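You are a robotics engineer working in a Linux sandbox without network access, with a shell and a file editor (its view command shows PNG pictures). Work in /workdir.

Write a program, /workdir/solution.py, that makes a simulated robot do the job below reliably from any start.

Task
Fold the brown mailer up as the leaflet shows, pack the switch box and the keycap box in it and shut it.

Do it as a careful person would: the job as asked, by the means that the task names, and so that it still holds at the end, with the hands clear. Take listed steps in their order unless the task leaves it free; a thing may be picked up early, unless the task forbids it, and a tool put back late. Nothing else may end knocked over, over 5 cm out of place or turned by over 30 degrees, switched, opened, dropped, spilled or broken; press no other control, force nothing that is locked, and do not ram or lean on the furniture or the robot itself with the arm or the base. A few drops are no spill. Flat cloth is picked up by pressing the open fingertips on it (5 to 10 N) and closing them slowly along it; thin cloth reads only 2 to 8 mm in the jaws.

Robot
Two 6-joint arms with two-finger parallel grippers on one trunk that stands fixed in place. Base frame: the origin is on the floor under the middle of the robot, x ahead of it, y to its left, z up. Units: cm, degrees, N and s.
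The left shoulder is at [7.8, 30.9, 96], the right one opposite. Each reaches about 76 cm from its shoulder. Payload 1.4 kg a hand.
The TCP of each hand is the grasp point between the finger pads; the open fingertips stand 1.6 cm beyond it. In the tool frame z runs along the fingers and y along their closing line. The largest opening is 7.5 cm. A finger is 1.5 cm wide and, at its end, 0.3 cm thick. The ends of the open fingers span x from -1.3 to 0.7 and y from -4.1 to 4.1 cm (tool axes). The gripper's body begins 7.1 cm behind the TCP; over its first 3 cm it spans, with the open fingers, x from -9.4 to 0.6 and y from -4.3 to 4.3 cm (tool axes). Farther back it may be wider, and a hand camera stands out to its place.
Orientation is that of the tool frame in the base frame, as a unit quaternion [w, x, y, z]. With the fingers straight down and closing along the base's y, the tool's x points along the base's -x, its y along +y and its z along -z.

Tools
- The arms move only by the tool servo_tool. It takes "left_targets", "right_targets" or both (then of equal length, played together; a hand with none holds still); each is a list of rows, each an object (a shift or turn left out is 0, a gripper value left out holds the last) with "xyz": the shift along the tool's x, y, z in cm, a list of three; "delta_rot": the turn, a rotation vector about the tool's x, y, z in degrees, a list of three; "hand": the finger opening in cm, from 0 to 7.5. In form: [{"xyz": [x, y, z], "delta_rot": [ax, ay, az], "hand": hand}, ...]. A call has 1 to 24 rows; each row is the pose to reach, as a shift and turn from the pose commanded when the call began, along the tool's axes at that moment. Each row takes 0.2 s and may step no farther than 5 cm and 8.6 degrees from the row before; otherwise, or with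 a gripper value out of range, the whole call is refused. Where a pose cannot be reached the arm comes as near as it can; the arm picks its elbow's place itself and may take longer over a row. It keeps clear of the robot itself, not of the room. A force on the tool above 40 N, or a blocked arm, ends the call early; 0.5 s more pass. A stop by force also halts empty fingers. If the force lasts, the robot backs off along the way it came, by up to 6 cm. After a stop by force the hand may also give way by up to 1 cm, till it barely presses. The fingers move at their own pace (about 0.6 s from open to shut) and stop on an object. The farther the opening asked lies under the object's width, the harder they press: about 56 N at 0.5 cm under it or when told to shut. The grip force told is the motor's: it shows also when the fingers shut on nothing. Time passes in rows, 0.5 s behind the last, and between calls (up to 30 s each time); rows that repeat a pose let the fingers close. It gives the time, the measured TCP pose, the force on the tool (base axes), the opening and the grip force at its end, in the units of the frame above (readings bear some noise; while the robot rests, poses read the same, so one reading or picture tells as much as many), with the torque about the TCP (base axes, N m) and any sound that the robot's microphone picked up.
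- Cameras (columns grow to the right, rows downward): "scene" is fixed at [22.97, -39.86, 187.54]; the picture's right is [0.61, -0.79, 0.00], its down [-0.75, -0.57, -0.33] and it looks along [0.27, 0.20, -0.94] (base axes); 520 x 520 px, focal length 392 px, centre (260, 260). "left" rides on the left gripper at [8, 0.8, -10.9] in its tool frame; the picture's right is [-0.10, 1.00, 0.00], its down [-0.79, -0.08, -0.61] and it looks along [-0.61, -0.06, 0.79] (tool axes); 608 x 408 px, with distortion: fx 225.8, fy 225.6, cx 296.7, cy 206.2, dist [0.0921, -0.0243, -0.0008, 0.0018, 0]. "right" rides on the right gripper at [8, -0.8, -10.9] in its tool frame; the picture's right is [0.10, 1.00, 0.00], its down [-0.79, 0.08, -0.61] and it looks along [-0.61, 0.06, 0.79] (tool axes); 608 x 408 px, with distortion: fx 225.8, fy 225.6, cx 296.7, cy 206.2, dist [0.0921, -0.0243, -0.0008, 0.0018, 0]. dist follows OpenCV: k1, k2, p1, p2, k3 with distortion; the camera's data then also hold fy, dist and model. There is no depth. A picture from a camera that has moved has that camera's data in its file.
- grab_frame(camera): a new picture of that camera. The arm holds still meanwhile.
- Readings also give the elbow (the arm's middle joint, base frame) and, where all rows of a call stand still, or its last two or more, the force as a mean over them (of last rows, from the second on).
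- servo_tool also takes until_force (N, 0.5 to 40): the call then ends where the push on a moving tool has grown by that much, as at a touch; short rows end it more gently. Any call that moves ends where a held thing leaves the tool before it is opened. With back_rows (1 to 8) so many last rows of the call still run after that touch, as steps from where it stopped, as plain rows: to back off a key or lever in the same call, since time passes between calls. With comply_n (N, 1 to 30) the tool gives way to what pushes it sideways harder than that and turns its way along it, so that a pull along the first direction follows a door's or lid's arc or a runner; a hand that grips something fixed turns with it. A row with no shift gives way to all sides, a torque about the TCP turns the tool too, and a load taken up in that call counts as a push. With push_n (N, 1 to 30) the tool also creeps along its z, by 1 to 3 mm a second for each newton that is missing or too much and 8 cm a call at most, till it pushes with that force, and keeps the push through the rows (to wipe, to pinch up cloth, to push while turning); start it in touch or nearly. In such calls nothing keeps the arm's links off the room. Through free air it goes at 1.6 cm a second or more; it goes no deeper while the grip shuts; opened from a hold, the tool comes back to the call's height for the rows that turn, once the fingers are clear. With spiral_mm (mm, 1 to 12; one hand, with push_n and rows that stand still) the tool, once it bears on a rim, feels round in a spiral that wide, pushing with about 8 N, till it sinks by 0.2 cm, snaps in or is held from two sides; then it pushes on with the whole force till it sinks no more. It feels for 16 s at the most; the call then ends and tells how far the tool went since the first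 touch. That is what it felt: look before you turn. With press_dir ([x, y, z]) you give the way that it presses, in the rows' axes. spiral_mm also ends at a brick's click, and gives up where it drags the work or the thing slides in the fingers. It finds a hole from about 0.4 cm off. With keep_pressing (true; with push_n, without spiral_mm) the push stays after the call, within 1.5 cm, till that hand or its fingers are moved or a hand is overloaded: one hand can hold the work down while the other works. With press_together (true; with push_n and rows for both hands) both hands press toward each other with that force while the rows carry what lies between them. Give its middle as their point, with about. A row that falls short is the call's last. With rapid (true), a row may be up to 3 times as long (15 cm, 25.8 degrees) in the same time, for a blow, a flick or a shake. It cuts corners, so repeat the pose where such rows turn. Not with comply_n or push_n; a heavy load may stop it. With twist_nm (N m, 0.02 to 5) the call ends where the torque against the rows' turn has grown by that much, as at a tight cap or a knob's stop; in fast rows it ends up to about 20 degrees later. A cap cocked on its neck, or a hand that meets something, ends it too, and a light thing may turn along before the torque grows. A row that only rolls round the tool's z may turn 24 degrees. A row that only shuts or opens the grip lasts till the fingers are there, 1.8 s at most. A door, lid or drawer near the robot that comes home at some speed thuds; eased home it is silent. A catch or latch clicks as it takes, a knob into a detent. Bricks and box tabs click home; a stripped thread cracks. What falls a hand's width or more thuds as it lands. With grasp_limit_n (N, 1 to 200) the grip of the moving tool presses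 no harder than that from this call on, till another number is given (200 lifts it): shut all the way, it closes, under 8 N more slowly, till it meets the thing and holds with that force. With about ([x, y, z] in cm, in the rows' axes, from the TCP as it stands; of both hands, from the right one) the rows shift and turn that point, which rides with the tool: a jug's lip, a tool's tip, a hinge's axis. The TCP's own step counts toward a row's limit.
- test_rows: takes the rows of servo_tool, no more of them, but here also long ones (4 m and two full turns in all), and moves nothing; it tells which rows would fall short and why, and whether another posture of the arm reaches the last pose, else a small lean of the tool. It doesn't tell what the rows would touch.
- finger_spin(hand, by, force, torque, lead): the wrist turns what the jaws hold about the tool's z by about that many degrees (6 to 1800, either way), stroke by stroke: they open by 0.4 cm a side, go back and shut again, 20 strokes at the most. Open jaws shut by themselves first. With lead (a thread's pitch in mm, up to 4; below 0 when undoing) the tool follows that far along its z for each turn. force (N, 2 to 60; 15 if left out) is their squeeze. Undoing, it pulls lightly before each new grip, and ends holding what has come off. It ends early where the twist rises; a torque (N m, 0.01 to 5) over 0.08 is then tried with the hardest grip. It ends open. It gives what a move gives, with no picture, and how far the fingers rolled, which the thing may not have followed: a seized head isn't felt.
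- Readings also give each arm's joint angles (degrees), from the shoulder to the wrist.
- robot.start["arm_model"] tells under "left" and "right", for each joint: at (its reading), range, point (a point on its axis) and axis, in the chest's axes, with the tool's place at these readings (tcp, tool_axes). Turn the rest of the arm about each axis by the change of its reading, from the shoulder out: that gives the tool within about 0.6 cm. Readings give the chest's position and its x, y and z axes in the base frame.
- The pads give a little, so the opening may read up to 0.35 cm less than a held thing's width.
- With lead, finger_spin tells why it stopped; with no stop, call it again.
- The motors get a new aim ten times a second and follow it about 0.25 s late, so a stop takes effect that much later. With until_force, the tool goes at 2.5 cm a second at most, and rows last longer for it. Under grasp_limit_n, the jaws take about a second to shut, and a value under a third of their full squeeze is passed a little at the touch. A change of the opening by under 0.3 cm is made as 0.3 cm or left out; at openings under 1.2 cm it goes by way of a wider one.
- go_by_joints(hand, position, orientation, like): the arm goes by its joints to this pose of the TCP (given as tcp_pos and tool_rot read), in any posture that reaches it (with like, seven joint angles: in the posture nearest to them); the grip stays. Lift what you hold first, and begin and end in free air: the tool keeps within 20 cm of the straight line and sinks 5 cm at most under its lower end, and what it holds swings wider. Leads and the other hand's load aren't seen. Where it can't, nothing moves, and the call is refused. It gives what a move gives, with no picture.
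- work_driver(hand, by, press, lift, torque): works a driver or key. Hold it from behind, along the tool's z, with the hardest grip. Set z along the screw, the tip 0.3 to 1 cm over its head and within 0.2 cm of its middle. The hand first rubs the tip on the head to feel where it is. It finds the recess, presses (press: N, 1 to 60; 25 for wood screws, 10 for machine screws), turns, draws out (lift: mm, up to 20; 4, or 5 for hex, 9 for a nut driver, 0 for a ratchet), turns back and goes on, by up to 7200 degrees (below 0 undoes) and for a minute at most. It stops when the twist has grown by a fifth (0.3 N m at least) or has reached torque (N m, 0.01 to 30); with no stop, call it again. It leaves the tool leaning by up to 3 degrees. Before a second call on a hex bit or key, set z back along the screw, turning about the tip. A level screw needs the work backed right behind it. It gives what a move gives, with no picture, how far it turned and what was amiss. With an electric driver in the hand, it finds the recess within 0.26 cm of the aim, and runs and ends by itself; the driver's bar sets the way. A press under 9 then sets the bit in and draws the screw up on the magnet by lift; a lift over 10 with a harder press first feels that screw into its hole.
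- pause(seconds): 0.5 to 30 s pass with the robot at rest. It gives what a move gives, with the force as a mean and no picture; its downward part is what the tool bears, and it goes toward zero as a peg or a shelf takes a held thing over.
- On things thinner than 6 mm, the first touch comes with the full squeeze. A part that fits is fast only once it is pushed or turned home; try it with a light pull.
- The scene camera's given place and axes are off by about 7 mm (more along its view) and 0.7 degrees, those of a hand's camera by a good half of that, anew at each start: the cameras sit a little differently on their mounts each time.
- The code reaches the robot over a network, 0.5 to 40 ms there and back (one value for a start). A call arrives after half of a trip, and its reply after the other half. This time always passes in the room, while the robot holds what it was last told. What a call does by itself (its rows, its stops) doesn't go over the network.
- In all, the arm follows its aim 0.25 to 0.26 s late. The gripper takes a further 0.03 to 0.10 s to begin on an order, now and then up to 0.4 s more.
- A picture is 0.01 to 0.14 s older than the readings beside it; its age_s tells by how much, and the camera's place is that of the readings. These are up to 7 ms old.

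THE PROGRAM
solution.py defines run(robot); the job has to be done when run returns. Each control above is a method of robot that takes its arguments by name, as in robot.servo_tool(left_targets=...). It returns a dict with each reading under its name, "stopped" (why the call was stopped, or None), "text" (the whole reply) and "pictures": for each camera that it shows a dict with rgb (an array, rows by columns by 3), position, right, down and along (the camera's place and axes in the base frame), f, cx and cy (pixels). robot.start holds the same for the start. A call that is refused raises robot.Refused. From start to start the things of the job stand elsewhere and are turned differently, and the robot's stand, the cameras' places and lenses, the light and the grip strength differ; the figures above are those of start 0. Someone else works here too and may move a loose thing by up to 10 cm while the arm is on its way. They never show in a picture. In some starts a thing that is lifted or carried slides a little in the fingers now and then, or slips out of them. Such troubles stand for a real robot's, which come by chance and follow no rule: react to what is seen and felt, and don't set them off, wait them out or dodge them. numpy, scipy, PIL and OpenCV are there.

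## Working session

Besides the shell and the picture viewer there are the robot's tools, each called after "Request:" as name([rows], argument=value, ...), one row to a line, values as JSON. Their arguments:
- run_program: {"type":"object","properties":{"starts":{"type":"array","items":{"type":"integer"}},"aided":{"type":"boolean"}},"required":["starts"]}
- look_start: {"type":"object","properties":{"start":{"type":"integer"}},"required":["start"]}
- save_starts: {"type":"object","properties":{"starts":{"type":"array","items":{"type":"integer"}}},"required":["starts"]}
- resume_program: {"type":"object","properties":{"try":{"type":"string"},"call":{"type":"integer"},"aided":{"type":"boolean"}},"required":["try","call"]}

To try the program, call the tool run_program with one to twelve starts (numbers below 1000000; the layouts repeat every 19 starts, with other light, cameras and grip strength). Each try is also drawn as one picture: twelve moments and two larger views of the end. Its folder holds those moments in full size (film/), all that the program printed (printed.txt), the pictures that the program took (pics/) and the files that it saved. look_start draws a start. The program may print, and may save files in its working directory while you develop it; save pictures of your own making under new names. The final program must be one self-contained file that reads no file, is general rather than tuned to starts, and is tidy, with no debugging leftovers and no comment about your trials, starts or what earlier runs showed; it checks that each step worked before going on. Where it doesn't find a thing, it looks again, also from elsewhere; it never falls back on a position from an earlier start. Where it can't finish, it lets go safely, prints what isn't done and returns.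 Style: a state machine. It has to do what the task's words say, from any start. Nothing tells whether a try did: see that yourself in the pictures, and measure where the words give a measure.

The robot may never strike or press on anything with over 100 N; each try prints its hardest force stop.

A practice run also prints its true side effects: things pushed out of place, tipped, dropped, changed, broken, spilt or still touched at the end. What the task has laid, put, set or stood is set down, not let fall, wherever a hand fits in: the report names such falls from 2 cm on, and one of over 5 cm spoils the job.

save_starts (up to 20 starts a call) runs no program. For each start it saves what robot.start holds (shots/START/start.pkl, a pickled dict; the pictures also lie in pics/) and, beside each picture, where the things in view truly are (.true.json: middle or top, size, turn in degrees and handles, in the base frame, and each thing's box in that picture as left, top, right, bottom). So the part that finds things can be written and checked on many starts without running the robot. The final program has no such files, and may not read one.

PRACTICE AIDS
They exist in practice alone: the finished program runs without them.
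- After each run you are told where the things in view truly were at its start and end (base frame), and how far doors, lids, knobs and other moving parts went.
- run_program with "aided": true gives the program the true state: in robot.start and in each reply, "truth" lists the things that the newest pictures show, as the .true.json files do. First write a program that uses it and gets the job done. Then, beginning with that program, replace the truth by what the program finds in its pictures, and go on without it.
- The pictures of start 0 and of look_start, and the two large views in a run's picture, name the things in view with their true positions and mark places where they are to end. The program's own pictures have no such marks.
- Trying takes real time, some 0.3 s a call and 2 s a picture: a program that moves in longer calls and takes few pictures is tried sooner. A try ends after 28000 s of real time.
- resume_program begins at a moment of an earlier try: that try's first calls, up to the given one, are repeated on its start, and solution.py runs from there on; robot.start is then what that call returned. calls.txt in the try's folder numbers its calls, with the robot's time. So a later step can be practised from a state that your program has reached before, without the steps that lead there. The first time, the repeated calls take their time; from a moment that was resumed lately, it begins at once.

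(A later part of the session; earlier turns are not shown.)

Request:
run_program(starts=[199,200,201,202,203,204,205,206,207,208], aided=false)

```text
start 199: the program ran to its end; ended at 906 s after 543 calls; force stops 0; side effects: none; picture: runs/134_start199/film.png
truly, at the start (base frame, cm): brown mailer middle [46.7, 17.8, 74.1], turned -165.0 degrees; switch box middle [40.2, 36.6, 74.8], turned -78.0 degrees; brown mailer inside top [46.8, 17.4, 74.3], turned -165.0 degrees; keycap box middle [40.3, -12.5, 74.8], turned -126.0 degrees; brown mailer right front ear middle [34.3, 22.7, 74.1], turned to -0.0 degrees (shut 90.0, open 0.0); brown mailer right inner wall middle [29.2, 13.2, 74.1], turned to -0.0 degrees (shut 90.0, open 0.0); brown mailer right back ear middle [38.4, 7.4, 74.1], turned to 0.0 degrees (shut 90.0, open 0.0); brown mailer right wall top middle [32.3, 14.0, 74.1], turned to -0.0 degrees (shut 90.0, open 0.0); brown mailer right lid wing middle [41.4, -0.1, 74.1], turned to 0.0 degrees (shut 90.0, open 0.0); brown mailer right outer wall middle [35.4, 14.8, 74.1], turned to -0.0 degrees (shut 90.0, open 0.0); brown mailer front wall middle [44.7, 25.6, 74.1], turned to 0.0 degrees (shut 90.0, open 0.0); brown mailer back wall middle [48.8, 10.0, 74.1], turned to -0.0 degrees (shut 90.0, open 0.0); brown mailer lid middle [50.8, 2.4, 74.1], turned to -0.0 degrees (shut 90.0, open 0.0); brown mailer tuck flap middle [52.8, -4.8, 74.1], turned to -0.0 degrees (shut 90.0, open 0.0); brown mailer left front ear middle [55.1, 28.2, 74.1], turned to -0.0 degrees (shut 90.0, open 0.0); brown mailer left outer wall middle [58.1, 20.8, 74.1], turned to -0.0 degrees (shut 90.0, open 0.0)
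truly, at the end (base frame, cm): folded teal t-shirt middle [51.4, -37.6, 76.9], turned -89.0 degrees; brown mailer left wall top middle [45.2, 14.1, 80.0], turned to 86.6 degrees (shut 90.0, open 0.0); folded black t-shirt middle [53.1, -37.1, 74.9], turned -91.0 degrees; brown mailer left outer wall middle [45.3, 14.4, 77.1], turned to 89.5 degrees (shut 90.0, open 0.0); brown mailer left inner wall middle [45.1, 13.7, 77.2], turned to 92.6 degrees (shut 90.0, open 0.0); brown mailer front wall middle [38.6, 6.6, 77.0], turned to 89.2 degrees (shut 90.0, open 0.0); brown mailer lid middle [43.8, 5.7, 79.7], turned to 91.4 degrees (shut 90.0, open 0.0); brown mailer right wall top middle [42.3, -2.7, 80.0], turned to 84.1 degrees (shut 90.0, open 0.0); brown mailer right outer wall middle [42.3, -3.0, 77.1], turned to 89.5 degrees (shut 90.0, open 0.0); brown mailer back wall middle [48.8, 4.8, 77.1], turned to 91.2 degrees (shut 90.0, open 0.0); brown mailer right inner wall middle [42.4, -2.3, 77.2], turned to 95.2 degrees (shut 90.0, open 0.0); cleaning caddy middle [48.3, 67.8, 75.2], turned -90.0 degrees
truly, parts that move: brown mailer right front ear turns from 90 (shut) to 0 (open) degrees: -0 at the start, -14.1 to 127 on the way, 89.4 at the end; brown mailer right inner wall turns from 90 (shut) to 0 (open) degrees: -0 at the start, -0 to 107.9 on the way, 95.2 at the end; brown mailer right back ear turns from 90 (shut) to 0 (open) degrees: 0 at the start, -24.2 to 152 on the way, 89.5 at the end; brown mailer right wall top turns from 90 (shut) to 0 (open) degrees: -0 at the start, -0 to 89.5 on the way, 84.1 at the end; brown mailer right lid wing turns from 90 (shut) to 0 (open) degrees: 0 at the start, -0.4 to 172 on the way, 100.3 at the end; brown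 mailer right outer wall turns from 90 (shut) to 0 (open) degrees: -0 at the start, -0.1 to 90.4 on the way, 89.5 at the end; brown mailer front wall turns from 90 (shut) to 0 (open) degrees: 0 at the start, 0 to 143.2 on the way, 89.2 at the end; brown mailer back wall turns from 90 (shut) to 0 (open) degrees: -0 at the start, -0.1 to 145.3 on the way, 91.2 at the end
clear_table: the keycap box isn't in the jaws
Done: the mailer is folded, packed and shut.

start 200: the program ran to its end; ended at 933 s after 569 calls; force stops 0; side effects: none; picture: runs/134_start200/film.png
truly, at the start (base frame, cm): brown mailer middle [48.6, 0.4, 74.1], turned -49.0 degrees; switch box middle [45.2, 25.1, 74.8], turned -26.0 degrees; brown mailer inside top [48.9, 0.7, 74.3], turned -49.0 degrees; keycap box middle [44.7, -24.9, 74.8], turned -111.0 degrees; screen spray middle [44.0, 45.6, 79.5], turned -90.0 degrees; air blower middle [43.5, 52.3, 79.8], turned -90.0 degrees; red lens brush middle [43.0, 58.8, 78.8], turned -90.0 degrees; folded teal t-shirt middle [56.4, -52.6, 76.9], turned -89.0 degrees; folded black t-shirt middle [58.1, -52.1, 74.9], turned -91.0 degrees; putty pot middle [52.5, 48.3, 76.9], turned -90.0 degrees; lens fluid bottle middle [53.0, 55.3, 77.4], turned -90.0 degrees; swab tube middle [52.0, 60.6, 78.5], turned -90.0 degrees; cleaning caddy middle [53.3, 52.8, 75.2], turned -90.0 degrees; brown mailer left inner wall middle [36.7, 14.0, 74.1], turned to -0.0 degrees (shut 90.0, open 0.0); brown mailer left wall top middle [38.7, 11.7, 74.1], turned to -0.0 degrees (shut 90.0, open 0.0); brown mailer left back ear middle [47.5, 13.7, 74.1], turned to 0.0 degrees (shut 90.0, open 0.0)
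truly, at the end (base frame, cm): putty pot middle [52.5, 48.3, 76.9], turned -90.0 degrees; red lens brush middle [43.0, 58.8, 78.8], turned -90.0 degrees; brown mailer right wall top middle [43.2, -9.2, 80.0], turned to 85.7 degrees (shut 90.0, open 0.0); brown mailer left wall top middle [45.8, 7.7, 80.0], turned to 86.7 degrees (shut 90.0, open 0.0); brown mailer right outer wall middle [43.1, -9.5, 77.1], turned to 89.5 degrees (shut 90.0, open 0.0); brown mailer left outer wall middle [45.8, 8.0, 77.1], turned to 89.5 degrees (shut 90.0, open 0.0); brown mailer right inner wall middle [43.2, -8.8, 77.2], turned to 93.5 degrees (shut 90.0, open 0.0); brown mailer left inner wall middle [45.7, 7.3, 77.2], turned to 92.5 degrees (shut 90.0, open 0.0); brown mailer right lid wing middle [43.4, -8.0, 77.6], turned to 100.4 degrees (shut 90.0, open 0.0); folded teal t-shirt middle [56.4, -52.6, 76.9], turned -89.0 degrees; folded black t-shirt middle [58.1, -52.1, 74.9], turned -91.0 degrees; swab tube middle [52.0, 60.6, 78.5], turned -90.0 degrees; cleaning caddy middle [53.3, 52.8, 75.2], turned -90.0 degrees; brown mailer front wall middle [39.3, 0.0, 77.0], turned to 89.3 degrees (shut 90.0, open 0.0); brown mailer lid middle [44.5, -0.8, 79.7], turned to 91.5 degrees (shut 90.0, open 0.0); brown mailer back wall middle [49.5, -1.5, 77.1], turned to 91.2 degrees (shut 90.0, open 0.0)
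truly, parts that move: brown mailer left inner wall turns from 90 (shut) to 0 (open) degrees: -0 at the start, -0 to 109.2 on the way, 92.5 at the end; brown mailer left wall top turns from 90 (shut) to 0 (open) degrees: -0 at the start, -0 to 92.6 on the way, 86.7 at the end; brown mailer left back ear turns from 90 (shut) to 0 (open) degrees: 0 at the start, -23 to 153.2 on the way, 89.5 at the end; brown mailer left outer wall turns from 90 (shut) to 0 (open) degrees: -0 at the start, -0 to 89.9 on the way, 89.5 at the end; brown mailer left front ear turns from 90 (shut) to 0 (open) degrees: -0 at the start, -13.6 to 168.7 on the way, 89.4 at the end; brown mailer front wall turns from 90 (shut) to 0 (open) degrees: 0 at the start, 0 to 142 on the way, 89.3 at the end; brown mailer right front ear turns from 90 (shut) to 0 (open) degrees: -0 at the start, -11.6 to 132.1 on the way, 89.4 at the end; brown mailer left lid wing turns from 90 (shut) to 0 (open) degrees: 0 at the start, -38.2 to 172 on the way, 100.5 at the end
Done: the mailer is folded, packed and shut.

start 201: the program ran to its end; ended at 900 s after 552 calls; force stops 0; side effects: none; picture: runs/134_start201/film.png
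truly, at the start (base frame, cm): brown mailer middle [45.5, -0.2, 74.1], turned -117.0 degrees; switch box middle [51.0, 26.3, 74.8], turned 136.0 degrees; brown mailer inside top [45.9, -0.4, 74.3], turned -117.0 degrees; keycap box middle [48.6, -30.8, 74.8], turned -7.0 degrees; brown mailer right front ear middle [33.6, -6.2, 74.1], turned to -0.0 degrees (shut 90.0, open 0.0); brown mailer right inner wall middle [37.2, -16.4, 74.1], turned to -0.0 degrees (shut 90.0, open 0.0); brown mailer right wall top middle [38.7, -13.6, 74.1], turned to -0.0 degrees (shut 90.0, open 0.0); brown mailer right outer wall middle [40.2, -10.7, 74.1], turned to -0.0 degrees (shut 90.0, open 0.0); brown mailer right back ear middle [47.7, -13.4, 74.1], turned to 0.0 degrees (shut 90.0, open 0.0); brown mailer front wall middle [38.4, 3.4, 74.1], turned to 0.0 degrees (shut 90.0, open 0.0); brown mailer back wall middle [52.7, -3.9, 74.1], turned to -0.0 degrees (shut 90.0, open 0.0); brown mailer right lid wing middle [55.3, -16.2, 74.1], turned to 0.0 degrees (shut 90.0, open 0.0); brown mailer left front ear middle [43.4, 12.9, 74.1], turned to -0.0 degrees (shut 90.0, open 0.0); brown mailer lid middle [59.7, -7.5, 74.1], turned to -0.0 degrees (shut 90.0, open 0.0); brown mailer left outer wall middle [50.9, 10.2, 74.1], turned to -0.0 degrees (shut 90.0, open 0.0); brown mailer left wall top middle [52.3, 13.1, 74.1], turned to -0.0 degrees (shut 90.0, open 0.0)
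truly, at the end (base frame, cm): brown mailer right wall top middle [43.5, -8.3, 80.0], turned to 85.2 degrees (shut 90.0, open 0.0); brown mailer right outer wall middle [43.5, -8.6, 77.1], turned to 89.5 degrees (shut 90.0, open 0.0); brown mailer left wall top middle [45.5, 8.6, 80.0], turned to 87.2 degrees (shut 90.0, open 0.0); brown mailer right inner wall middle [43.5, -7.9, 77.2], turned to 94.0 degrees (shut 90.0, open 0.0); folded teal t-shirt middle [56.4, -52.6, 76.9], turned -89.0 degrees; brown mailer left outer wall middle [45.5, 9.0, 77.1], turned to 89.5 degrees (shut 90.0, open 0.0); brown mailer left inner wall middle [45.4, 8.2, 77.2], turned to 92.1 degrees (shut 90.0, open 0.0); folded black t-shirt middle [58.1, -52.1, 74.9], turned -91.0 degrees; cleaning caddy middle [53.3, 52.8, 75.2], turned -90.0 degrees; brown mailer lid middle [44.5, 0.2, 79.7], turned to 91.4 degrees (shut 90.0, open 0.0); brown mailer front wall middle [39.3, 0.8, 77.0], turned to 89.2 degrees (shut 90.0, open 0.0); brown mailer tuck flap middle [39.6, 0.7, 76.9], turned to 88.2 degrees (shut 90.0, open 0.0); brown mailer back wall middle [49.5, -0.4, 77.1], turned to 91.3 degrees (shut 90.0, open 0.0)
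truly, parts that move: brown mailer right front ear turns from 90 (shut) to 0 (open) degrees: -0 at the start, -11.8 to 169.5 on the way, 89.4 at the end; brown mailer right inner wall turns from 90 (shut) to 0 (open) degrees: -0 at the start, -0 to 110.6 on the way, 94 at the end; brown mailer right wall top turns from 90 (shut) to 0 (open) degrees: -0 at the start, -0 to 87.5 on the way, 85.2 at the end; brown mailer right outer wall turns from 90 (shut) to 0 (open) degrees: -0 at the start, -0 to 90.4 on the way, 89.5 at the end; brown mailer right back ear turns from 90 (shut) to 0 (open) degrees: 0 at the start, -24 to 152.3 on the way, 89.5 at the end; brown mailer front wall turns from 90 (shut) to 0 (open) degrees: 0 at the start, 0 to 142.1 on the way, 89.2 at the end; brown mailer back wall turns from 90 (shut) to 0 (open) degrees: -0 at the start, -0 to 145.2 on the way, 91.3 at the end; brown mailer right lid wing turns from 90 (shut) to 0 (open) degrees: 0 at the start, 0 to 172 on the way, 100.5 at the end
clear_table: stopped in row 4 (left hand): the held thing left the tool; the commanded pose is now the measured one
Done: the mailer is folded, packed and shut.

start 202: the program ran to its end; ended at 850 s after 520 calls; force stops 0; side effects: none; picture: runs/134_start202/film.png
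truly, at the start (base frame, cm): brown mailer middle [48.3, 6.9, 74.1], turned -112.0 degrees; switch box middle [53.3, 37.1, 74.8], turned -90.0 degrees; brown mailer inside top [48.7, 6.8, 74.3], turned -112.0 degrees; keycap box middle [52.7, -15.3, 74.8], turned 132.0 degrees; screen spray middle [44.0, 55.6, 79.5], turned -90.0 degrees; folded teal t-shirt middle [56.4, -42.6, 76.9], turned -89.0 degrees; air blower middle [43.5, 62.3, 79.8], turned -90.0 degrees; folded black t-shirt middle [58.1, -42.1, 74.9], turned -91.0 degrees; red lens brush middle [43.0, 68.8, 78.8], turned -90.0 degrees; putty pot middle [52.5, 58.3, 76.9], turned -90.0 degrees; brown mailer right inner wall middle [41.5, -9.9, 74.1], turned to -0.0 degrees (shut 90.0, open 0.0); swab tube middle [52.0, 70.6, 78.5], turned -90.0 degrees; brown mailer right wall top middle [42.7, -7.0, 74.1], turned to -0.0 degrees (shut 90.0, open 0.0)
truly, at the end (base frame, cm): screen spray middle [44.0, 55.6, 79.5], turned -90.0 degrees; folded teal t-shirt middle [56.4, -42.6, 76.9], turned -89.0 degrees; brown mailer right wall top middle [43.2, -8.3, 80.0], turned to 85.2 degrees (shut 90.0, open 0.0); folded black t-shirt middle [58.1, -42.1, 74.9], turned -91.0 degrees; brown mailer left wall top middle [45.1, 8.7, 80.0], turned to 87.4 degrees (shut 90.0, open 0.0); brown mailer right outer wall middle [43.2, -8.6, 77.1], turned to 89.5 degrees (shut 90.0, open 0.0); brown mailer right inner wall middle [43.3, -7.9, 77.2], turned to 94.0 degrees (shut 90.0, open 0.0); brown mailer right lid wing middle [43.5, -7.1, 77.6], turned to 100.5 degrees (shut 90.0, open 0.0); brown mailer left outer wall middle [45.1, 9.0, 77.1], turned to 89.5 degrees (shut 90.0, open 0.0); brown mailer left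 inner wall middle [45.1, 8.3, 77.2], turned to 91.9 degrees (shut 90.0, open 0.0); putty pot middle [52.5, 58.3, 76.9], turned -90.0 degrees; brown mailer lid middle [44.2, 0.2, 79.7], turned to 91.4 degrees (shut 90.0, open 0.0); brown mailer front wall middle [39.0, 0.8, 77.0], turned to 89.2 degrees (shut 90.0, open 0.0); brown mailer tuck flap middle [39.3, 0.7, 76.9], turned to 88.1 degrees (shut 90.0, open 0.0); brown mailer back wall middle [49.2, -0.4, 77.1], turned to 91.2 degrees (shut 90.0, open 0.0); cleaning caddy middle [53.3, 62.8, 75.2], turned -90.0 degrees
truly, parts that move: brown mailer right inner wall turns from 90 (shut) to 0 (open) degrees: -0 at the start, -0 to 109.5 on the way, 94 at the end; brown mailer right wall top turns from 90 (shut) to 0 (open) degrees: -0 at the start, -0 to 87.1 on the way, 85.2 at the end; brown mailer front wall turns from 90 (shut) to 0 (open) degrees: 0 at the start, 0 to 142.1 on the way, 89.2 at the end; brown mailer left front ear turns from 90 (shut) to 0 (open) degrees: -0 at the start, -13.9 to 169 on the way, 89.4 at the end; brown mailer right outer wall turns from 90 (shut) to 0 (open) degrees: -0 at the start, -0 to 90.4 on the way, 89.5 at the end; brown mailer right front ear turns from 90 (shut) to 0 (open) degrees: -0 at the start, -11.8 to 167.6 on the way, 89.5 at the end; brown mailer left outer wall turns from 90 (shut) to 0 (open) degrees: -0 at the start, -0 to 90 on the way, 89.5 at the end; brown mailer right back ear turns from 90 (shut) to 0 (open) degrees: 0 at the start, -24.3 to 142.6 on the way, 89.5 at the end
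Done: the mailer is folded, packed and shut.

start 203: the program ran to its end; ended at 846 s after 511 calls; force stops 0; side effects: none; picture: runs/134_start203/film.png
truly, at the start (base frame, cm): brown mailer middle [46.1, -7.9, 74.1], turned -116.0 degrees; switch box middle [49.1, 27.0, 74.8], turned -63.0 degrees; brown mailer inside top [46.4, -8.1, 74.3], turned -116.0 degrees; keycap box middle [47.8, -29.6, 74.8], turned 25.0 degrees; brown mailer left front ear middle [43.6, 5.2, 74.1], turned to -0.0 degrees (shut 90.0, open 0.0); brown mailer front wall middle [38.8, -4.4, 74.1], turned to 0.0 degrees (shut 90.0, open 0.0); brown mailer left outer wall middle [51.2, 2.7, 74.1], turned to -0.0 degrees (shut 90.0, open 0.0); brown mailer left wall top middle [52.6, 5.6, 74.1], turned to -0.0 degrees (shut 90.0, open 0.0); brown mailer left inner wall middle [53.9, 8.4, 74.1], turned to -0.0 degrees (shut 90.0, open 0.0); folded teal t-shirt middle [56.4, -52.6, 76.9], turned -89.0 degrees; folded black t-shirt middle [58.1, -52.1, 74.9], turned -91.0 degrees; brown mailer right front ear middle [34.3, -14.1, 74.1], turned to -0.0 degrees (shut 90.0, open 0.0); brown mailer left back ear middle [57.8, -1.7, 74.1], turned to 0.0 degrees (shut 90.0, open 0.0); brown mailer right inner wall middle [38.2, -24.2, 74.1], turned to -0.0 degrees (shut 90.0, open 0.0); brown mailer right outer wall middle [41.0, -18.5, 74.1], turned to -0.0 degrees (shut 90.0, open 0.0); brown mailer back wall middle [53.3, -11.4, 74.1], turned to -0.0 degrees (shut 90.0, open 0.0)
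truly, at the end (base frame, cm): screen spray middle [44.0, 45.6, 79.5], turned -90.0 degrees; air blower middle [43.5, 52.3, 79.8], turned -90.0 degrees; putty pot middle [52.5, 48.3, 76.9], turned -90.0 degrees; red lens brush middle [43.0, 58.8, 78.8], turned -90.0 degrees; brown mailer right wall top middle [45.0, -8.0, 80.0], turned to 86.1 degrees (shut 90.0, open 0.0); brown mailer right outer wall middle [45.0, -8.3, 77.1], turned to 89.5 degrees (shut 90.0, open 0.0); brown mailer left wall top middle [47.3, 8.9, 80.0], turned to 86.4 degrees (shut 90.0, open 0.0); brown mailer right inner wall middle [45.1, -7.6, 77.2], turned to 93.2 degrees (shut 90.0, open 0.0); folded teal t-shirt middle [56.4, -52.6, 76.9], turned -89.0 degrees; lens fluid bottle middle [53.0, 55.3, 77.4], turned -90.0 degrees; brown mailer right lid wing middle [45.3, -6.8, 77.6], turned to 100.4 degrees (shut 90.0, open 0.0); folded black t-shirt middle [58.1, -52.1, 74.9], turned -91.0 degrees; brown mailer left outer wall middle [47.3, 9.2, 77.1], turned to 89.5 degrees (shut 90.0, open 0.0); brown mailer left inner wall middle [47.2, 8.5, 77.2], turned to 92.9 degrees (shut 90.0, open 0.0); swab tube middle [52.0, 60.6, 78.5], turned -90.0 degrees; cleaning caddy middle [53.3, 52.8, 75.2], turned -90.0 degrees
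truly, parts that move: brown mailer left front ear turns from 90 (shut) to 0 (open) degrees: -0 at the start, -15.2 to 169.3 on the way, 89.4 at the end; brown mailer front wall turns from 90 (shut) to 0 (open) degrees: 0 at the start, 0 to 142.6 on the way, 89.2 at the end; brown mailer left outer wall turns from 90 (shut) to 0 (open) degrees: -0 at the start, -0 to 89.9 on the way, 89.5 at the end; brown mailer left wall top turns from 90 (shut) to 0 (open) degrees: -0 at the start, -0 to 87.6 on the way, 86.4 at the end; brown mailer left inner wall turns from 90 (shut) to 0 (open) degrees: -0 at the start, -0 to 109.4 on the way, 92.9 at the end; brown mailer right front ear turns from 90 (shut) to 0 (open) degrees: -0 at the start, -12.9 to 168.4 on the way, 89.5 at the end; brown mailer left back ear turns from 90 (shut) to 0 (open) degrees: 0 at the start, -23.6 to 151 on the way, 89.5 at the end; brown mailer right inner wall turns from 90 (shut) to 0 (open) degrees: -0 at the start, -0 to 108.4 on the way, 93.2 at the end
Done: the mailer is folded, packed and shut.

start 204: the program ran to its end; ended at 915 s after 573 calls; force stops 0; side effects: none; picture: runs/134_start204/film.png
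truly, at the start (base frame, cm): brown mailer middle [36.1, 0.4, 74.1], turned -77.0 degrees; switch box middle [42.2, 24.4, 74.8], turned -14.0 degrees; brown mailer inside top [36.5, 0.5, 74.3], turned -77.0 degrees; keycap box middle [35.9, -25.5, 74.8], turned -23.0 degrees; brown mailer right front ear middle [30.9, -11.9, 74.1], turned to -0.0 degrees (shut 90.0, open 0.0); brown mailer left inner wall middle [31.9, 18.0, 74.1], turned to -0.0 degrees (shut 90.0, open 0.0); brown mailer left wall top middle [32.6, 15.0, 74.1], turned to -0.0 degrees (shut 90.0, open 0.0); brown mailer right outer wall middle [38.8, -11.0, 74.1], turned to -0.0 degrees (shut 90.0, open 0.0); brown mailer left outer wall middle [33.4, 11.8, 74.1], turned to -0.0 degrees (shut 90.0, open 0.0); brown mailer right wall top middle [39.6, -14.2, 74.1], turned to -0.0 degrees (shut 90.0, open 0.0); brown mailer left back ear middle [41.3, 12.7, 74.1], turned to 0.0 degrees (shut 90.0, open 0.0); brown mailer right inner wall middle [40.3, -17.2, 74.1], turned to -0.0 degrees (shut 90.0, open 0.0); brown mailer front wall middle [28.3, -1.5, 74.1], turned to 0.0 degrees (shut 90.0, open 0.0); brown mailer left front ear middle [25.9, 9.0, 74.1], turned to -0.0 degrees (shut 90.0, open 0.0); brown mailer right back ear middle [46.3, -8.2, 74.1], turned to 0.0 degrees (shut 90.0, open 0.0); brown mailer left lid wing middle [49.3, 13.7, 74.1], turned to 0.0 degrees (shut 90.0, open 0.0)
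truly, at the end (base frame, cm): folded teal t-shirt middle [46.4, -52.6, 76.9], turned -89.0 degrees; folded black t-shirt middle [48.1, -52.1, 74.9], turned -91.0 degrees; brown mailer right wall top middle [44.0, -8.4, 80.0], turned to 84.9 degrees (shut 90.0, open 0.0); brown mailer left wall top middle [46.3, 8.5, 80.0], turned to 86.1 degrees (shut 90.0, open 0.0); brown mailer right outer wall middle [44.0, -8.7, 77.1], turned to 89.5 degrees (shut 90.0, open 0.0); brown mailer right inner wall middle [44.1, -8.0, 77.2], turned to 94.3 degrees (shut 90.0, open 0.0); brown mailer right lid wing middle [44.3, -7.2, 77.6], turned to 100.4 degrees (shut 90.0, open 0.0); brown mailer left outer wall middle [46.3, 8.8, 77.1], turned to 89.5 degrees (shut 90.0, open 0.0); brown mailer left inner wall middle [46.2, 8.1, 77.2], turned to 93.2 degrees (shut 90.0, open 0.0); brown mailer front wall middle [40.0, 0.7, 77.0], turned to 89.2 degrees (shut 90.0, open 0.0); brown mailer lid middle [45.2, 0.0, 79.7], turned to 91.4 degrees (shut 90.0, open 0.0); brown mailer tuck flap middle [40.3, 0.7, 76.9], turned to 88.2 degrees (shut 90.0, open 0.0); brown mailer back wall middle [50.2, -0.6, 77.1], turned to 91.3 degrees (shut 90.0, open 0.0)
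truly, parts that move: brown mailer right front ear turns from 90 (shut) to 0 (open) degrees: -0 at the start, -12.7 to 169.2 on the way, 89.5 at the end; brown mailer left inner wall turns from 90 (shut) to 0 (open) degrees: -0 at the start, -0 to 111 on the way, 93.2 at the end; brown mailer left wall top turns from 90 (shut) to 0 (open) degrees: -0 at the start, -0 to 87.2 on the way, 86.1 at the end; brown mailer right outer wall turns from 90 (shut) to 0 (open) degrees: -0 at the start, -0 to 90.4 on the way, 89.5 at the end; brown mailer left outer wall turns from 90 (shut) to 0 (open) degrees: -0 at the start, -0 to 90 on the way, 89.5 at the end; brown mailer right wall top turns from 90 (shut) to 0 (open) degrees: -0 at the start, -0 to 87.1 on the way, 84.9 at the end; brown mailer left back ear turns from 90 (shut) to 0 (open) degrees: 0 at the start, -23.2 to 149.6 on the way, 89.5 at the end; brown mailer right inner wall turns from 90 (shut) to 0 (open) degrees: -0 at the start, -0 to 108.7 on the way, 94.3 at the end
fold_back: the back ear stays flat
Done: the mailer is folded, packed and shut.

start 205: the program ran to its end; ended at 869 s after 517 calls; force stops 0; side effects: none; picture: runs/134_start205/film.png
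truly, at the start (base frame, cm): brown mailer middle [45.6, 4.5, 74.1], turned -4.0 degrees; switch box middle [41.8, 37.9, 74.8], turned -115.0 degrees; brown mailer inside top [45.6, 4.9, 74.3], turned -4.0 degrees; keycap box middle [40.2, -19.6, 74.8], turned 4.0 degrees; brown mailer left lid wing middle [36.9, 21.0, 74.1], turned to 0.0 degrees (shut 90.0, open 0.0); brown mailer left front ear middle [34.4, -2.7, 74.1], turned to -0.0 degrees (shut 90.0, open 0.0); brown mailer left back ear middle [35.4, 13.1, 74.1], turned to 0.0 degrees (shut 90.0, open 0.0); brown mailer lid middle [46.6, 20.4, 74.1], turned to -0.0 degrees (shut 90.0, open 0.0); brown mailer front wall middle [45.1, -3.5, 74.1], turned to 0.0 degrees (shut 90.0, open 0.0); brown mailer left outer wall middle [33.9, 5.2, 74.1], turned to -0.0 degrees (shut 90.0, open 0.0); brown mailer left wall top middle [30.6, 5.4, 74.1], turned to -0.0 degrees (shut 90.0, open 0.0); brown mailer back wall middle [46.1, 12.5, 74.1], turned to -0.0 degrees (shut 90.0, open 0.0); brown mailer left inner wall middle [27.5, 5.6, 74.1], turned to -0.0 degrees (shut 90.0, open 0.0); brown mailer tuck flap middle [47.1, 27.9, 74.1], turned to -0.0 degrees (shut 90.0, open 0.0); brown mailer right lid wing middle [56.4, 19.8, 74.1], turned to 0.0 degrees (shut 90.0, open 0.0); brown mailer right front ear middle [55.8, -4.1, 74.1], turned to -0.0 degrees (shut 90.0, open 0.0)
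truly, at the end (base frame, cm): folded teal t-shirt middle [51.4, -42.6, 76.9], turned -89.0 degrees; screen spray middle [39.0, 55.6, 79.5], turned -90.0 degrees; folded black t-shirt middle [53.1, -42.1, 74.9], turned -91.0 degrees; brown mailer right wall top middle [43.6, -8.1, 80.0], turned to 85.9 degrees (shut 90.0, open 0.0); air blower middle [38.5, 62.3, 79.8], turned -90.0 degrees; brown mailer right outer wall middle [43.6, -8.4, 77.1], turned to 89.5 degrees (shut 90.0, open 0.0); brown mailer left wall top middle [45.4, 8.8, 80.0], turned to 86.7 degrees (shut 90.0, open 0.0); brown mailer right inner wall middle [43.7, -7.7, 77.2], turned to 93.3 degrees (shut 90.0, open 0.0); brown mailer right lid wing middle [43.9, -6.9, 77.6], turned to 100.4 degrees (shut 90.0, open 0.0); brown mailer left outer wall middle [45.4, 9.2, 77.1], turned to 89.5 degrees (shut 90.0, open 0.0); brown mailer left inner wall middle [45.4, 8.5, 77.2], turned to 92.6 degrees (shut 90.0, open 0.0); brown mailer left lid wing middle [45.4, 7.6, 77.6], turned to 100.5 degrees (shut 90.0, open 0.0); red lens brush middle [38.0, 68.8, 78.8], turned -90.0 degrees; brown mailer lid middle [44.6, 0.4, 79.7], turned to 91.4 degrees (shut 90.0, open 0.0); brown mailer front wall middle [39.4, 0.9, 77.0], turned to 89.2 degrees (shut 90.0, open 0.0); brown mailer tuck flap middle [39.7, 0.9, 76.9], turned to 88.1 degrees (shut 90.0, open 0.0)
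truly, parts that move: brown mailer left lid wing turns from 90 (shut) to 0 (open) degrees: 0 at the start, -37.9 to 172 on the way, 100.5 at the end; brown mailer left front ear turns from 90 (shut) to 0 (open) degrees: -0 at the start, -16.2 to 168.7 on the way, 89.4 at the end; brown mailer left back ear turns from 90 (shut) to 0 (open) degrees: 0 at the start, -23 to 151.2 on the way, 89.5 at the end; brown mailer lid turns from 90 (shut) to 0 (open) degrees: -0 at the start, -1.1 to 91.4 on the way, 91.4 at the end; brown mailer front wall turns from 90 (shut) to 0 (open) degrees: 0 at the start, 0 to 143 on the way, 89.2 at the end; brown mailer left outer wall turns from 90 (shut) to 0 (open) degrees: -0 at the start, -0 to 90.1 on the way, 89.5 at the end; brown mailer left wall top turns from 90 (shut) to 0 (open) degrees: -0 at the start, -0.1 to 87.6 on the way, 86.7 at the end; brown mailer back wall turns from 90 (shut) to 0 (open) degrees: -0 at the start, -0 to 145.2 on the way, 91.2 at the end
Done: the mailer is folded, packed and shut.

start 206: the program ran to its end; ended at 944 s after 579 calls; force stops 0; side effects: none; picture: runs/134_start206/film.png
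truly, at the start (base frame, cm): brown mailer middle [45.0, -4.2, 74.1], turned -90.0 degrees; switch box middle [34.4, 26.3, 74.8], turned 19.0 degrees; brown mailer inside top [45.4, -4.2, 74.3], turned -90.0 degrees; keycap box middle [31.9, -25.0, 74.8], turned 150.0 degrees; screen spray middle [34.0, 45.6, 79.5], turned -90.0 degrees; brown mailer right front ear middle [37.1, -14.9, 74.1], turned to -0.0 degrees (shut 90.0, open 0.0); air blower middle [33.5, 52.3, 79.8], turned -90.0 degrees; brown mailer right wall top middle [45.0, -19.1, 74.1], turned to -0.0 degrees (shut 90.0, open 0.0); brown mailer right outer wall middle [45.0, -15.9, 74.1], turned to -0.0 degrees (shut 90.0, open 0.0); brown mailer right inner wall middle [45.1, -22.3, 74.1], turned to -0.0 degrees (shut 90.0, open 0.0); red lens brush middle [33.0, 58.8, 78.8], turned -90.0 degrees; brown mailer front wall middle [36.9, -4.2, 74.1], turned to 0.0 degrees (shut 90.0, open 0.0); putty pot middle [42.5, 48.3, 76.9], turned -90.0 degrees; brown mailer right back ear middle [52.9, -14.8, 74.1], turned to 0.0 degrees (shut 90.0, open 0.0); swab tube middle [42.0, 60.6, 78.5], turned -90.0 degrees; brown mailer back wall middle [53.0, -4.1, 74.1], turned to -0.0 degrees (shut 90.0, open 0.0)
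truly, at the end (base frame, cm): screen spray middle [34.0, 45.6, 79.5], turned -90.0 degrees; putty pot middle [42.5, 48.3, 76.9], turned -90.0 degrees; folded teal t-shirt middle [46.4, -52.6, 76.9], turned -89.0 degrees; folded black t-shirt middle [48.1, -52.1, 74.9], turned -91.0 degrees; cleaning caddy middle [43.3, 52.8, 75.2], turned -90.0 degrees; brown mailer right wall top middle [43.2, -7.8, 80.0], turned to 86.1 degrees (shut 90.0, open 0.0); brown mailer left wall top middle [45.3, 9.1, 80.0], turned to 86.0 degrees (shut 90.0, open 0.0); brown mailer right outer wall middle [43.2, -8.1, 77.1], turned to 89.5 degrees (shut 90.0, open 0.0); brown mailer right inner wall middle [43.3, -7.4, 77.2], turned to 93.1 degrees (shut 90.0, open 0.0); brown mailer right lid wing middle [43.5, -6.6, 77.6], turned to 100.5 degrees (shut 90.0, open 0.0); brown mailer left outer wall middle [45.3, 9.4, 77.1], turned to 89.5 degrees (shut 90.0, open 0.0); brown mailer left inner wall middle [45.2, 8.7, 77.2], turned to 93.3 degrees (shut 90.0, open 0.0); brown mailer front wall middle [39.1, 1.3, 77.0], turned to 89.2 degrees (shut 90.0, open 0.0); brown mailer lid middle [44.3, 0.6, 79.7], turned to 91.4 degrees (shut 90.0, open 0.0); brown mailer back wall middle [49.3, 0.0, 77.1], turned to 91.3 degrees (shut 90.0, open 0.0)
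truly, parts that move: brown mailer right front ear turns from 90 (shut) to 0 (open) degrees: -0 at the start, -13.1 to 169.4 on the way, 89.4 at the end; brown mailer right wall top turns from 90 (shut) to 0 (open) degrees: -0 at the start, -0 to 87.8 on the way, 86.1 at the end; brown mailer right outer wall turns from 90 (shut) to 0 (open) degrees: -0 at the start, -0 to 90.4 on the way, 89.5 at the end; brown mailer right inner wall turns from 90 (shut) to 0 (open) degrees: -0 at the start, -0 to 107.6 on the way, 93.1 at the end; brown mailer front wall turns from 90 (shut) to 0 (open) degrees: 0 at the start, 0 to 142.7 on the way, 89.2 at the end; brown mailer right back ear turns from 90 (shut) to 0 (open) degrees: 0 at the start, -23.8 to 149.6 on the way, 89.5 at the end; brown mailer back wall turns from 90 (shut) to 0 (open) degrees: -0 at the start, -0 to 145.1 on the way, 91.3 at the end; brown mailer left front ear turns from 90 (shut) to 0 (open) degrees: -0 at the start, -15.2 to 169 on the way, 89.4 at the end
Done: the mailer is folded, packed and shut.

start 207: the program ran to its end; ended at 855 s after 516 calls; force stops 0; side effects: none; picture: runs/134_start207/film.png
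truly, at the start (base frame, cm): brown mailer middle [49.3, 3.4, 74.1], turned -63.0 degrees; switch box middle [38.2, 32.5, 74.8], turned -99.0 degrees; brown mailer inside top [49.7, 3.6, 74.3], turned -63.0 degrees; keycap box middle [44.1, -20.6, 74.8], turned 31.0 degrees; brown mailer left inner wall middle [41.2, 19.7, 74.1], turned to -0.0 degrees (shut 90.0, open 0.0); brown mailer left wall top middle [42.6, 16.8, 74.1], turned to -0.0 degrees (shut 90.0, open 0.0); brown mailer left front ear middle [37.4, 9.5, 74.1], turned to -0.0 degrees (shut 90.0, open 0.0); brown mailer left outer wall middle [44.1, 13.9, 74.1], turned to -0.0 degrees (shut 90.0, open 0.0); brown mailer left back ear middle [51.6, 16.6, 74.1], turned to 0.0 degrees (shut 90.0, open 0.0); brown mailer front wall middle [42.1, -0.2, 74.1], turned to 0.0 degrees (shut 90.0, open 0.0); brown mailer back wall middle [56.5, 7.0, 74.1], turned to -0.0 degrees (shut 90.0, open 0.0); folded teal t-shirt middle [51.4, -47.6, 76.9], turned -89.0 degrees; brown mailer left lid wing middle [59.2, 19.3, 74.1], turned to 0.0 degrees (shut 90.0, open 0.0); folded black t-shirt middle [53.1, -47.1, 74.9], turned -91.0 degrees; brown mailer lid middle [63.6, 10.5, 74.1], turned to -0.0 degrees (shut 90.0, open 0.0); brown mailer right front ear middle [47.0, -9.7, 74.1], turned to -0.0 degrees (shut 90.0, open 0.0)
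truly, at the end (base frame, cm): screen spray middle [39.0, 50.6, 79.5], turned -90.0 degrees; folded teal t-shirt middle [51.4, -47.6, 76.9], turned -89.0 degrees; putty pot middle [47.5, 53.3, 76.9], turned -90.0 degrees; folded black t-shirt middle [53.1, -47.1, 74.9], turned -91.0 degrees; brown mailer right wall top middle [44.3, -9.0, 80.0], turned to 84.8 degrees (shut 90.0, open 0.0); brown mailer left wall top middle [46.8, 7.9, 80.0], turned to 88.4 degrees (shut 90.0, open 0.0); brown mailer right outer wall middle [44.3, -9.3, 77.1], turned to 89.5 degrees (shut 90.0, open 0.0); brown mailer right inner wall middle [44.4, -8.6, 77.2], turned to 94.5 degrees (shut 90.0, open 0.0); brown mailer left outer wall middle [46.8, 8.2, 77.1], turned to 89.5 degrees (shut 90.0, open 0.0); brown mailer right lid wing middle [44.6, -7.8, 77.6], turned to 100.4 degrees (shut 90.0, open 0.0); brown mailer left inner wall middle [46.7, 7.5, 77.2], turned to 90.9 degrees (shut 90.0, open 0.0); brown mailer left lid wing middle [46.7, 6.6, 77.6], turned to 100.8 degrees (shut 90.0, open 0.0); cleaning caddy middle [48.3, 57.8, 75.2], turned -90.0 degrees; brown mailer front wall middle [40.4, 0.2, 77.0], turned to 89.2 degrees (shut 90.0, open 0.0); brown mailer tuck flap middle [40.7, 0.1, 76.9], turned to 88.1 degrees (shut 90.0, open 0.0); brown mailer lid middle [45.6, -0.6, 79.7], turned to 91.4 degrees (shut 90.0, open 0.0)
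truly, parts that move: brown mailer left inner wall turns from 90 (shut) to 0 (open) degrees: -0 at the start, -0 to 109.4 on the way, 90.9 at the end; brown mailer left wall top turns from 90 (shut) to 0 (open) degrees: -0 at the start, -0 to 95.8 on the way, 88.4 at the end; brown mailer left front ear turns from 90 (shut) to 0 (open) degrees: -0 at the start, -15 to 169.6 on the way, 89.4 at the end; brown mailer left outer wall turns from 90 (shut) to 0 (open) degrees: -0 at the start, -0 to 89.9 on the way, 89.5 at the end; brown mailer left back ear turns from 90 (shut) to 0 (open) degrees: 0 at the start, -23.4 to 153.1 on the way, 89.5 at the end; brown mailer front wall turns from 90 (shut) to 0 (open) degrees: 0 at the start, 0 to 142.8 on the way, 89.2 at the end; brown mailer back wall turns from 90 (shut) to 0 (open) degrees: -0 at the start, -0 to 145.3 on the way, 91.2 at the end; brown mailer left lid wing turns from 90 (shut) to 0 (open) degrees: 0 at the start, -48.1 to 172 on the way, 100.8 at the end
Done: the mailer is folded, packed and shut.

start 208: the program ran to its end; ended at 884 s after 551 calls; force stops 0; side effects: none; picture: runs/134_start208/film.png
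truly, at the start (base frame, cm): brown mailer middle [46.7, -5.1, 74.1], turned -65.0 degrees; switch box middle [43.2, 23.0, 74.8], turned 169.0 degrees; brown mailer inside top [47.1, -5.0, 74.3], turned -65.0 degrees; keycap box middle [44.4, -28.8, 74.8], turned -149.0 degrees; brown mailer left front ear middle [35.1, 1.3, 74.1], turned to -0.0 degrees (shut 90.0, open 0.0); brown mailer left inner wall middle [39.2, 11.3, 74.1], turned to -0.0 degrees (shut 90.0, open 0.0); brown mailer left wall top middle [40.5, 8.5, 74.1], turned to -0.0 degrees (shut 90.0, open 0.0); brown mailer left outer wall middle [41.8, 5.5, 74.1], turned to -0.0 degrees (shut 90.0, open 0.0); brown mailer left back ear middle [49.4, 7.9, 74.1], turned to 0.0 degrees (shut 90.0, open 0.0); brown mailer front wall middle [39.5, -8.5, 74.1], turned to 0.0 degrees (shut 90.0, open 0.0); brown mailer back wall middle [54.1, -1.8, 74.1], turned to -0.0 degrees (shut 90.0, open 0.0); brown mailer left lid wing middle [57.2, 10.5, 74.1], turned to 0.0 degrees (shut 90.0, open 0.0); brown mailer right front ear middle [44.1, -18.2, 74.1], turned to -0.0 degrees (shut 90.0, open 0.0); brown mailer lid middle [61.2, 1.5, 74.1], turned to -0.0 degrees (shut 90.0, open 0.0); brown mailer right outer wall middle [51.7, -15.8, 74.1], turned to -0.0 degrees (shut 90.0, open 0.0); brown mailer right back ear middle [58.4, -11.6, 74.1], turned to 0.0 degrees (shut 90.0, open 0.0)
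truly, at the end (base frame, cm): brown mailer right wall top middle [43.8, -8.4, 80.0], turned to 84.5 degrees (shut 90.0, open 0.0); brown mailer left wall top middle [46.1, 8.5, 80.0], turned to 85.9 degrees (shut 90.0, open 0.0); brown mailer right outer wall middle [43.8, -8.7, 77.1], turned to 89.5 degrees (shut 90.0, open 0.0); brown mailer right inner wall middle [43.9, -8.0, 77.2], turned to 94.7 degrees (shut 90.0, open 0.0); folded teal t-shirt middle [56.4, -52.6, 76.9], turned -89.0 degrees; brown mailer right lid wing middle [44.1, -7.2, 77.6], turned to 100.2 degrees (shut 90.0, open 0.0); brown mailer left outer wall middle [46.1, 8.8, 77.1], turned to 89.5 degrees (shut 90.0, open 0.0); brown mailer left inner wall middle [46.0, 8.1, 77.2], turned to 93.4 degrees (shut 90.0, open 0.0); folded black t-shirt middle [58.1, -52.1, 74.9], turned -91.0 degrees; cleaning caddy middle [53.3, 52.8, 75.2], turned -90.0 degrees; brown mailer front wall middle [39.8, 0.7, 77.0], turned to 89.2 degrees (shut 90.0, open 0.0); brown mailer tuck flap middle [40.1, 0.7, 76.9], turned to 88.2 degrees (shut 90.0, open 0.0); brown mailer lid middle [45.0, 0.0, 79.7], turned to 91.4 degrees (shut 90.0, open 0.0); brown mailer back wall middle [50.0, -0.6, 77.1], turned to 91.3 degrees (shut 90.0, open 0.0)
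truly, parts that move: brown mailer left front ear turns from 90 (shut) to 0 (open) degrees: -0 at the start, -14.7 to 168.8 on the way, 89.4 at the end; brown mailer left inner wall turns from 90 (shut) to 0 (open) degrees: -0 at the start, -0 to 108.1 on the way, 93.4 at the end; brown mailer left wall top turns from 90 (shut) to 0 (open) degrees: -0 at the start, -0 to 87 on the way, 85.9 at the end; brown mailer left outer wall turns from 90 (shut) to 0 (open) degrees: -0 at the start, -0 to 90.1 on the way, 89.5 at the end; brown mailer left back ear turns from 90 (shut) to 0 (open) degrees: 0 at the start, -23.3 to 151.4 on the way, 89.5 at the end; brown mailer front wall turns from 90 (shut) to 0 (open) degrees: 0 at the start, 0 to 142.6 on the way, 89.2 at the end; brown mailer back wall turns from 90 (shut) to 0 (open) degrees: -0 at the start, -0 to 145.2 on the way, 91.3 at the end; brown mailer left lid wing turns from 90 (shut) to 0 (open) degrees: 0 at the start, -43.8 to 172 on the way, 100.2 at the end
clear_table: the switch box isn't in the jaws
Done: the mailer is folded, packed and shut.
```

```bash
cd /workdir && md5sum solution.py final_v1.py && wc -l solution.py && ls runs | tail -15 && ls runs/134_start203
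```

```text
868836d0614eb01c84981fdf39880ec3  solution.py
868836d0614eb01c84981fdf39880ec3  final_v1.py
1913 solution.py
130_start121
130_start122
131_start120
132_start113
133_start116
134_start199
134_start200
134_start201
134_start202
134_start203
134_start204
134_start205
134_start206
134_start207
134_start208
calls.txt
film
film.png
pics
printed.txt
solution.py
```

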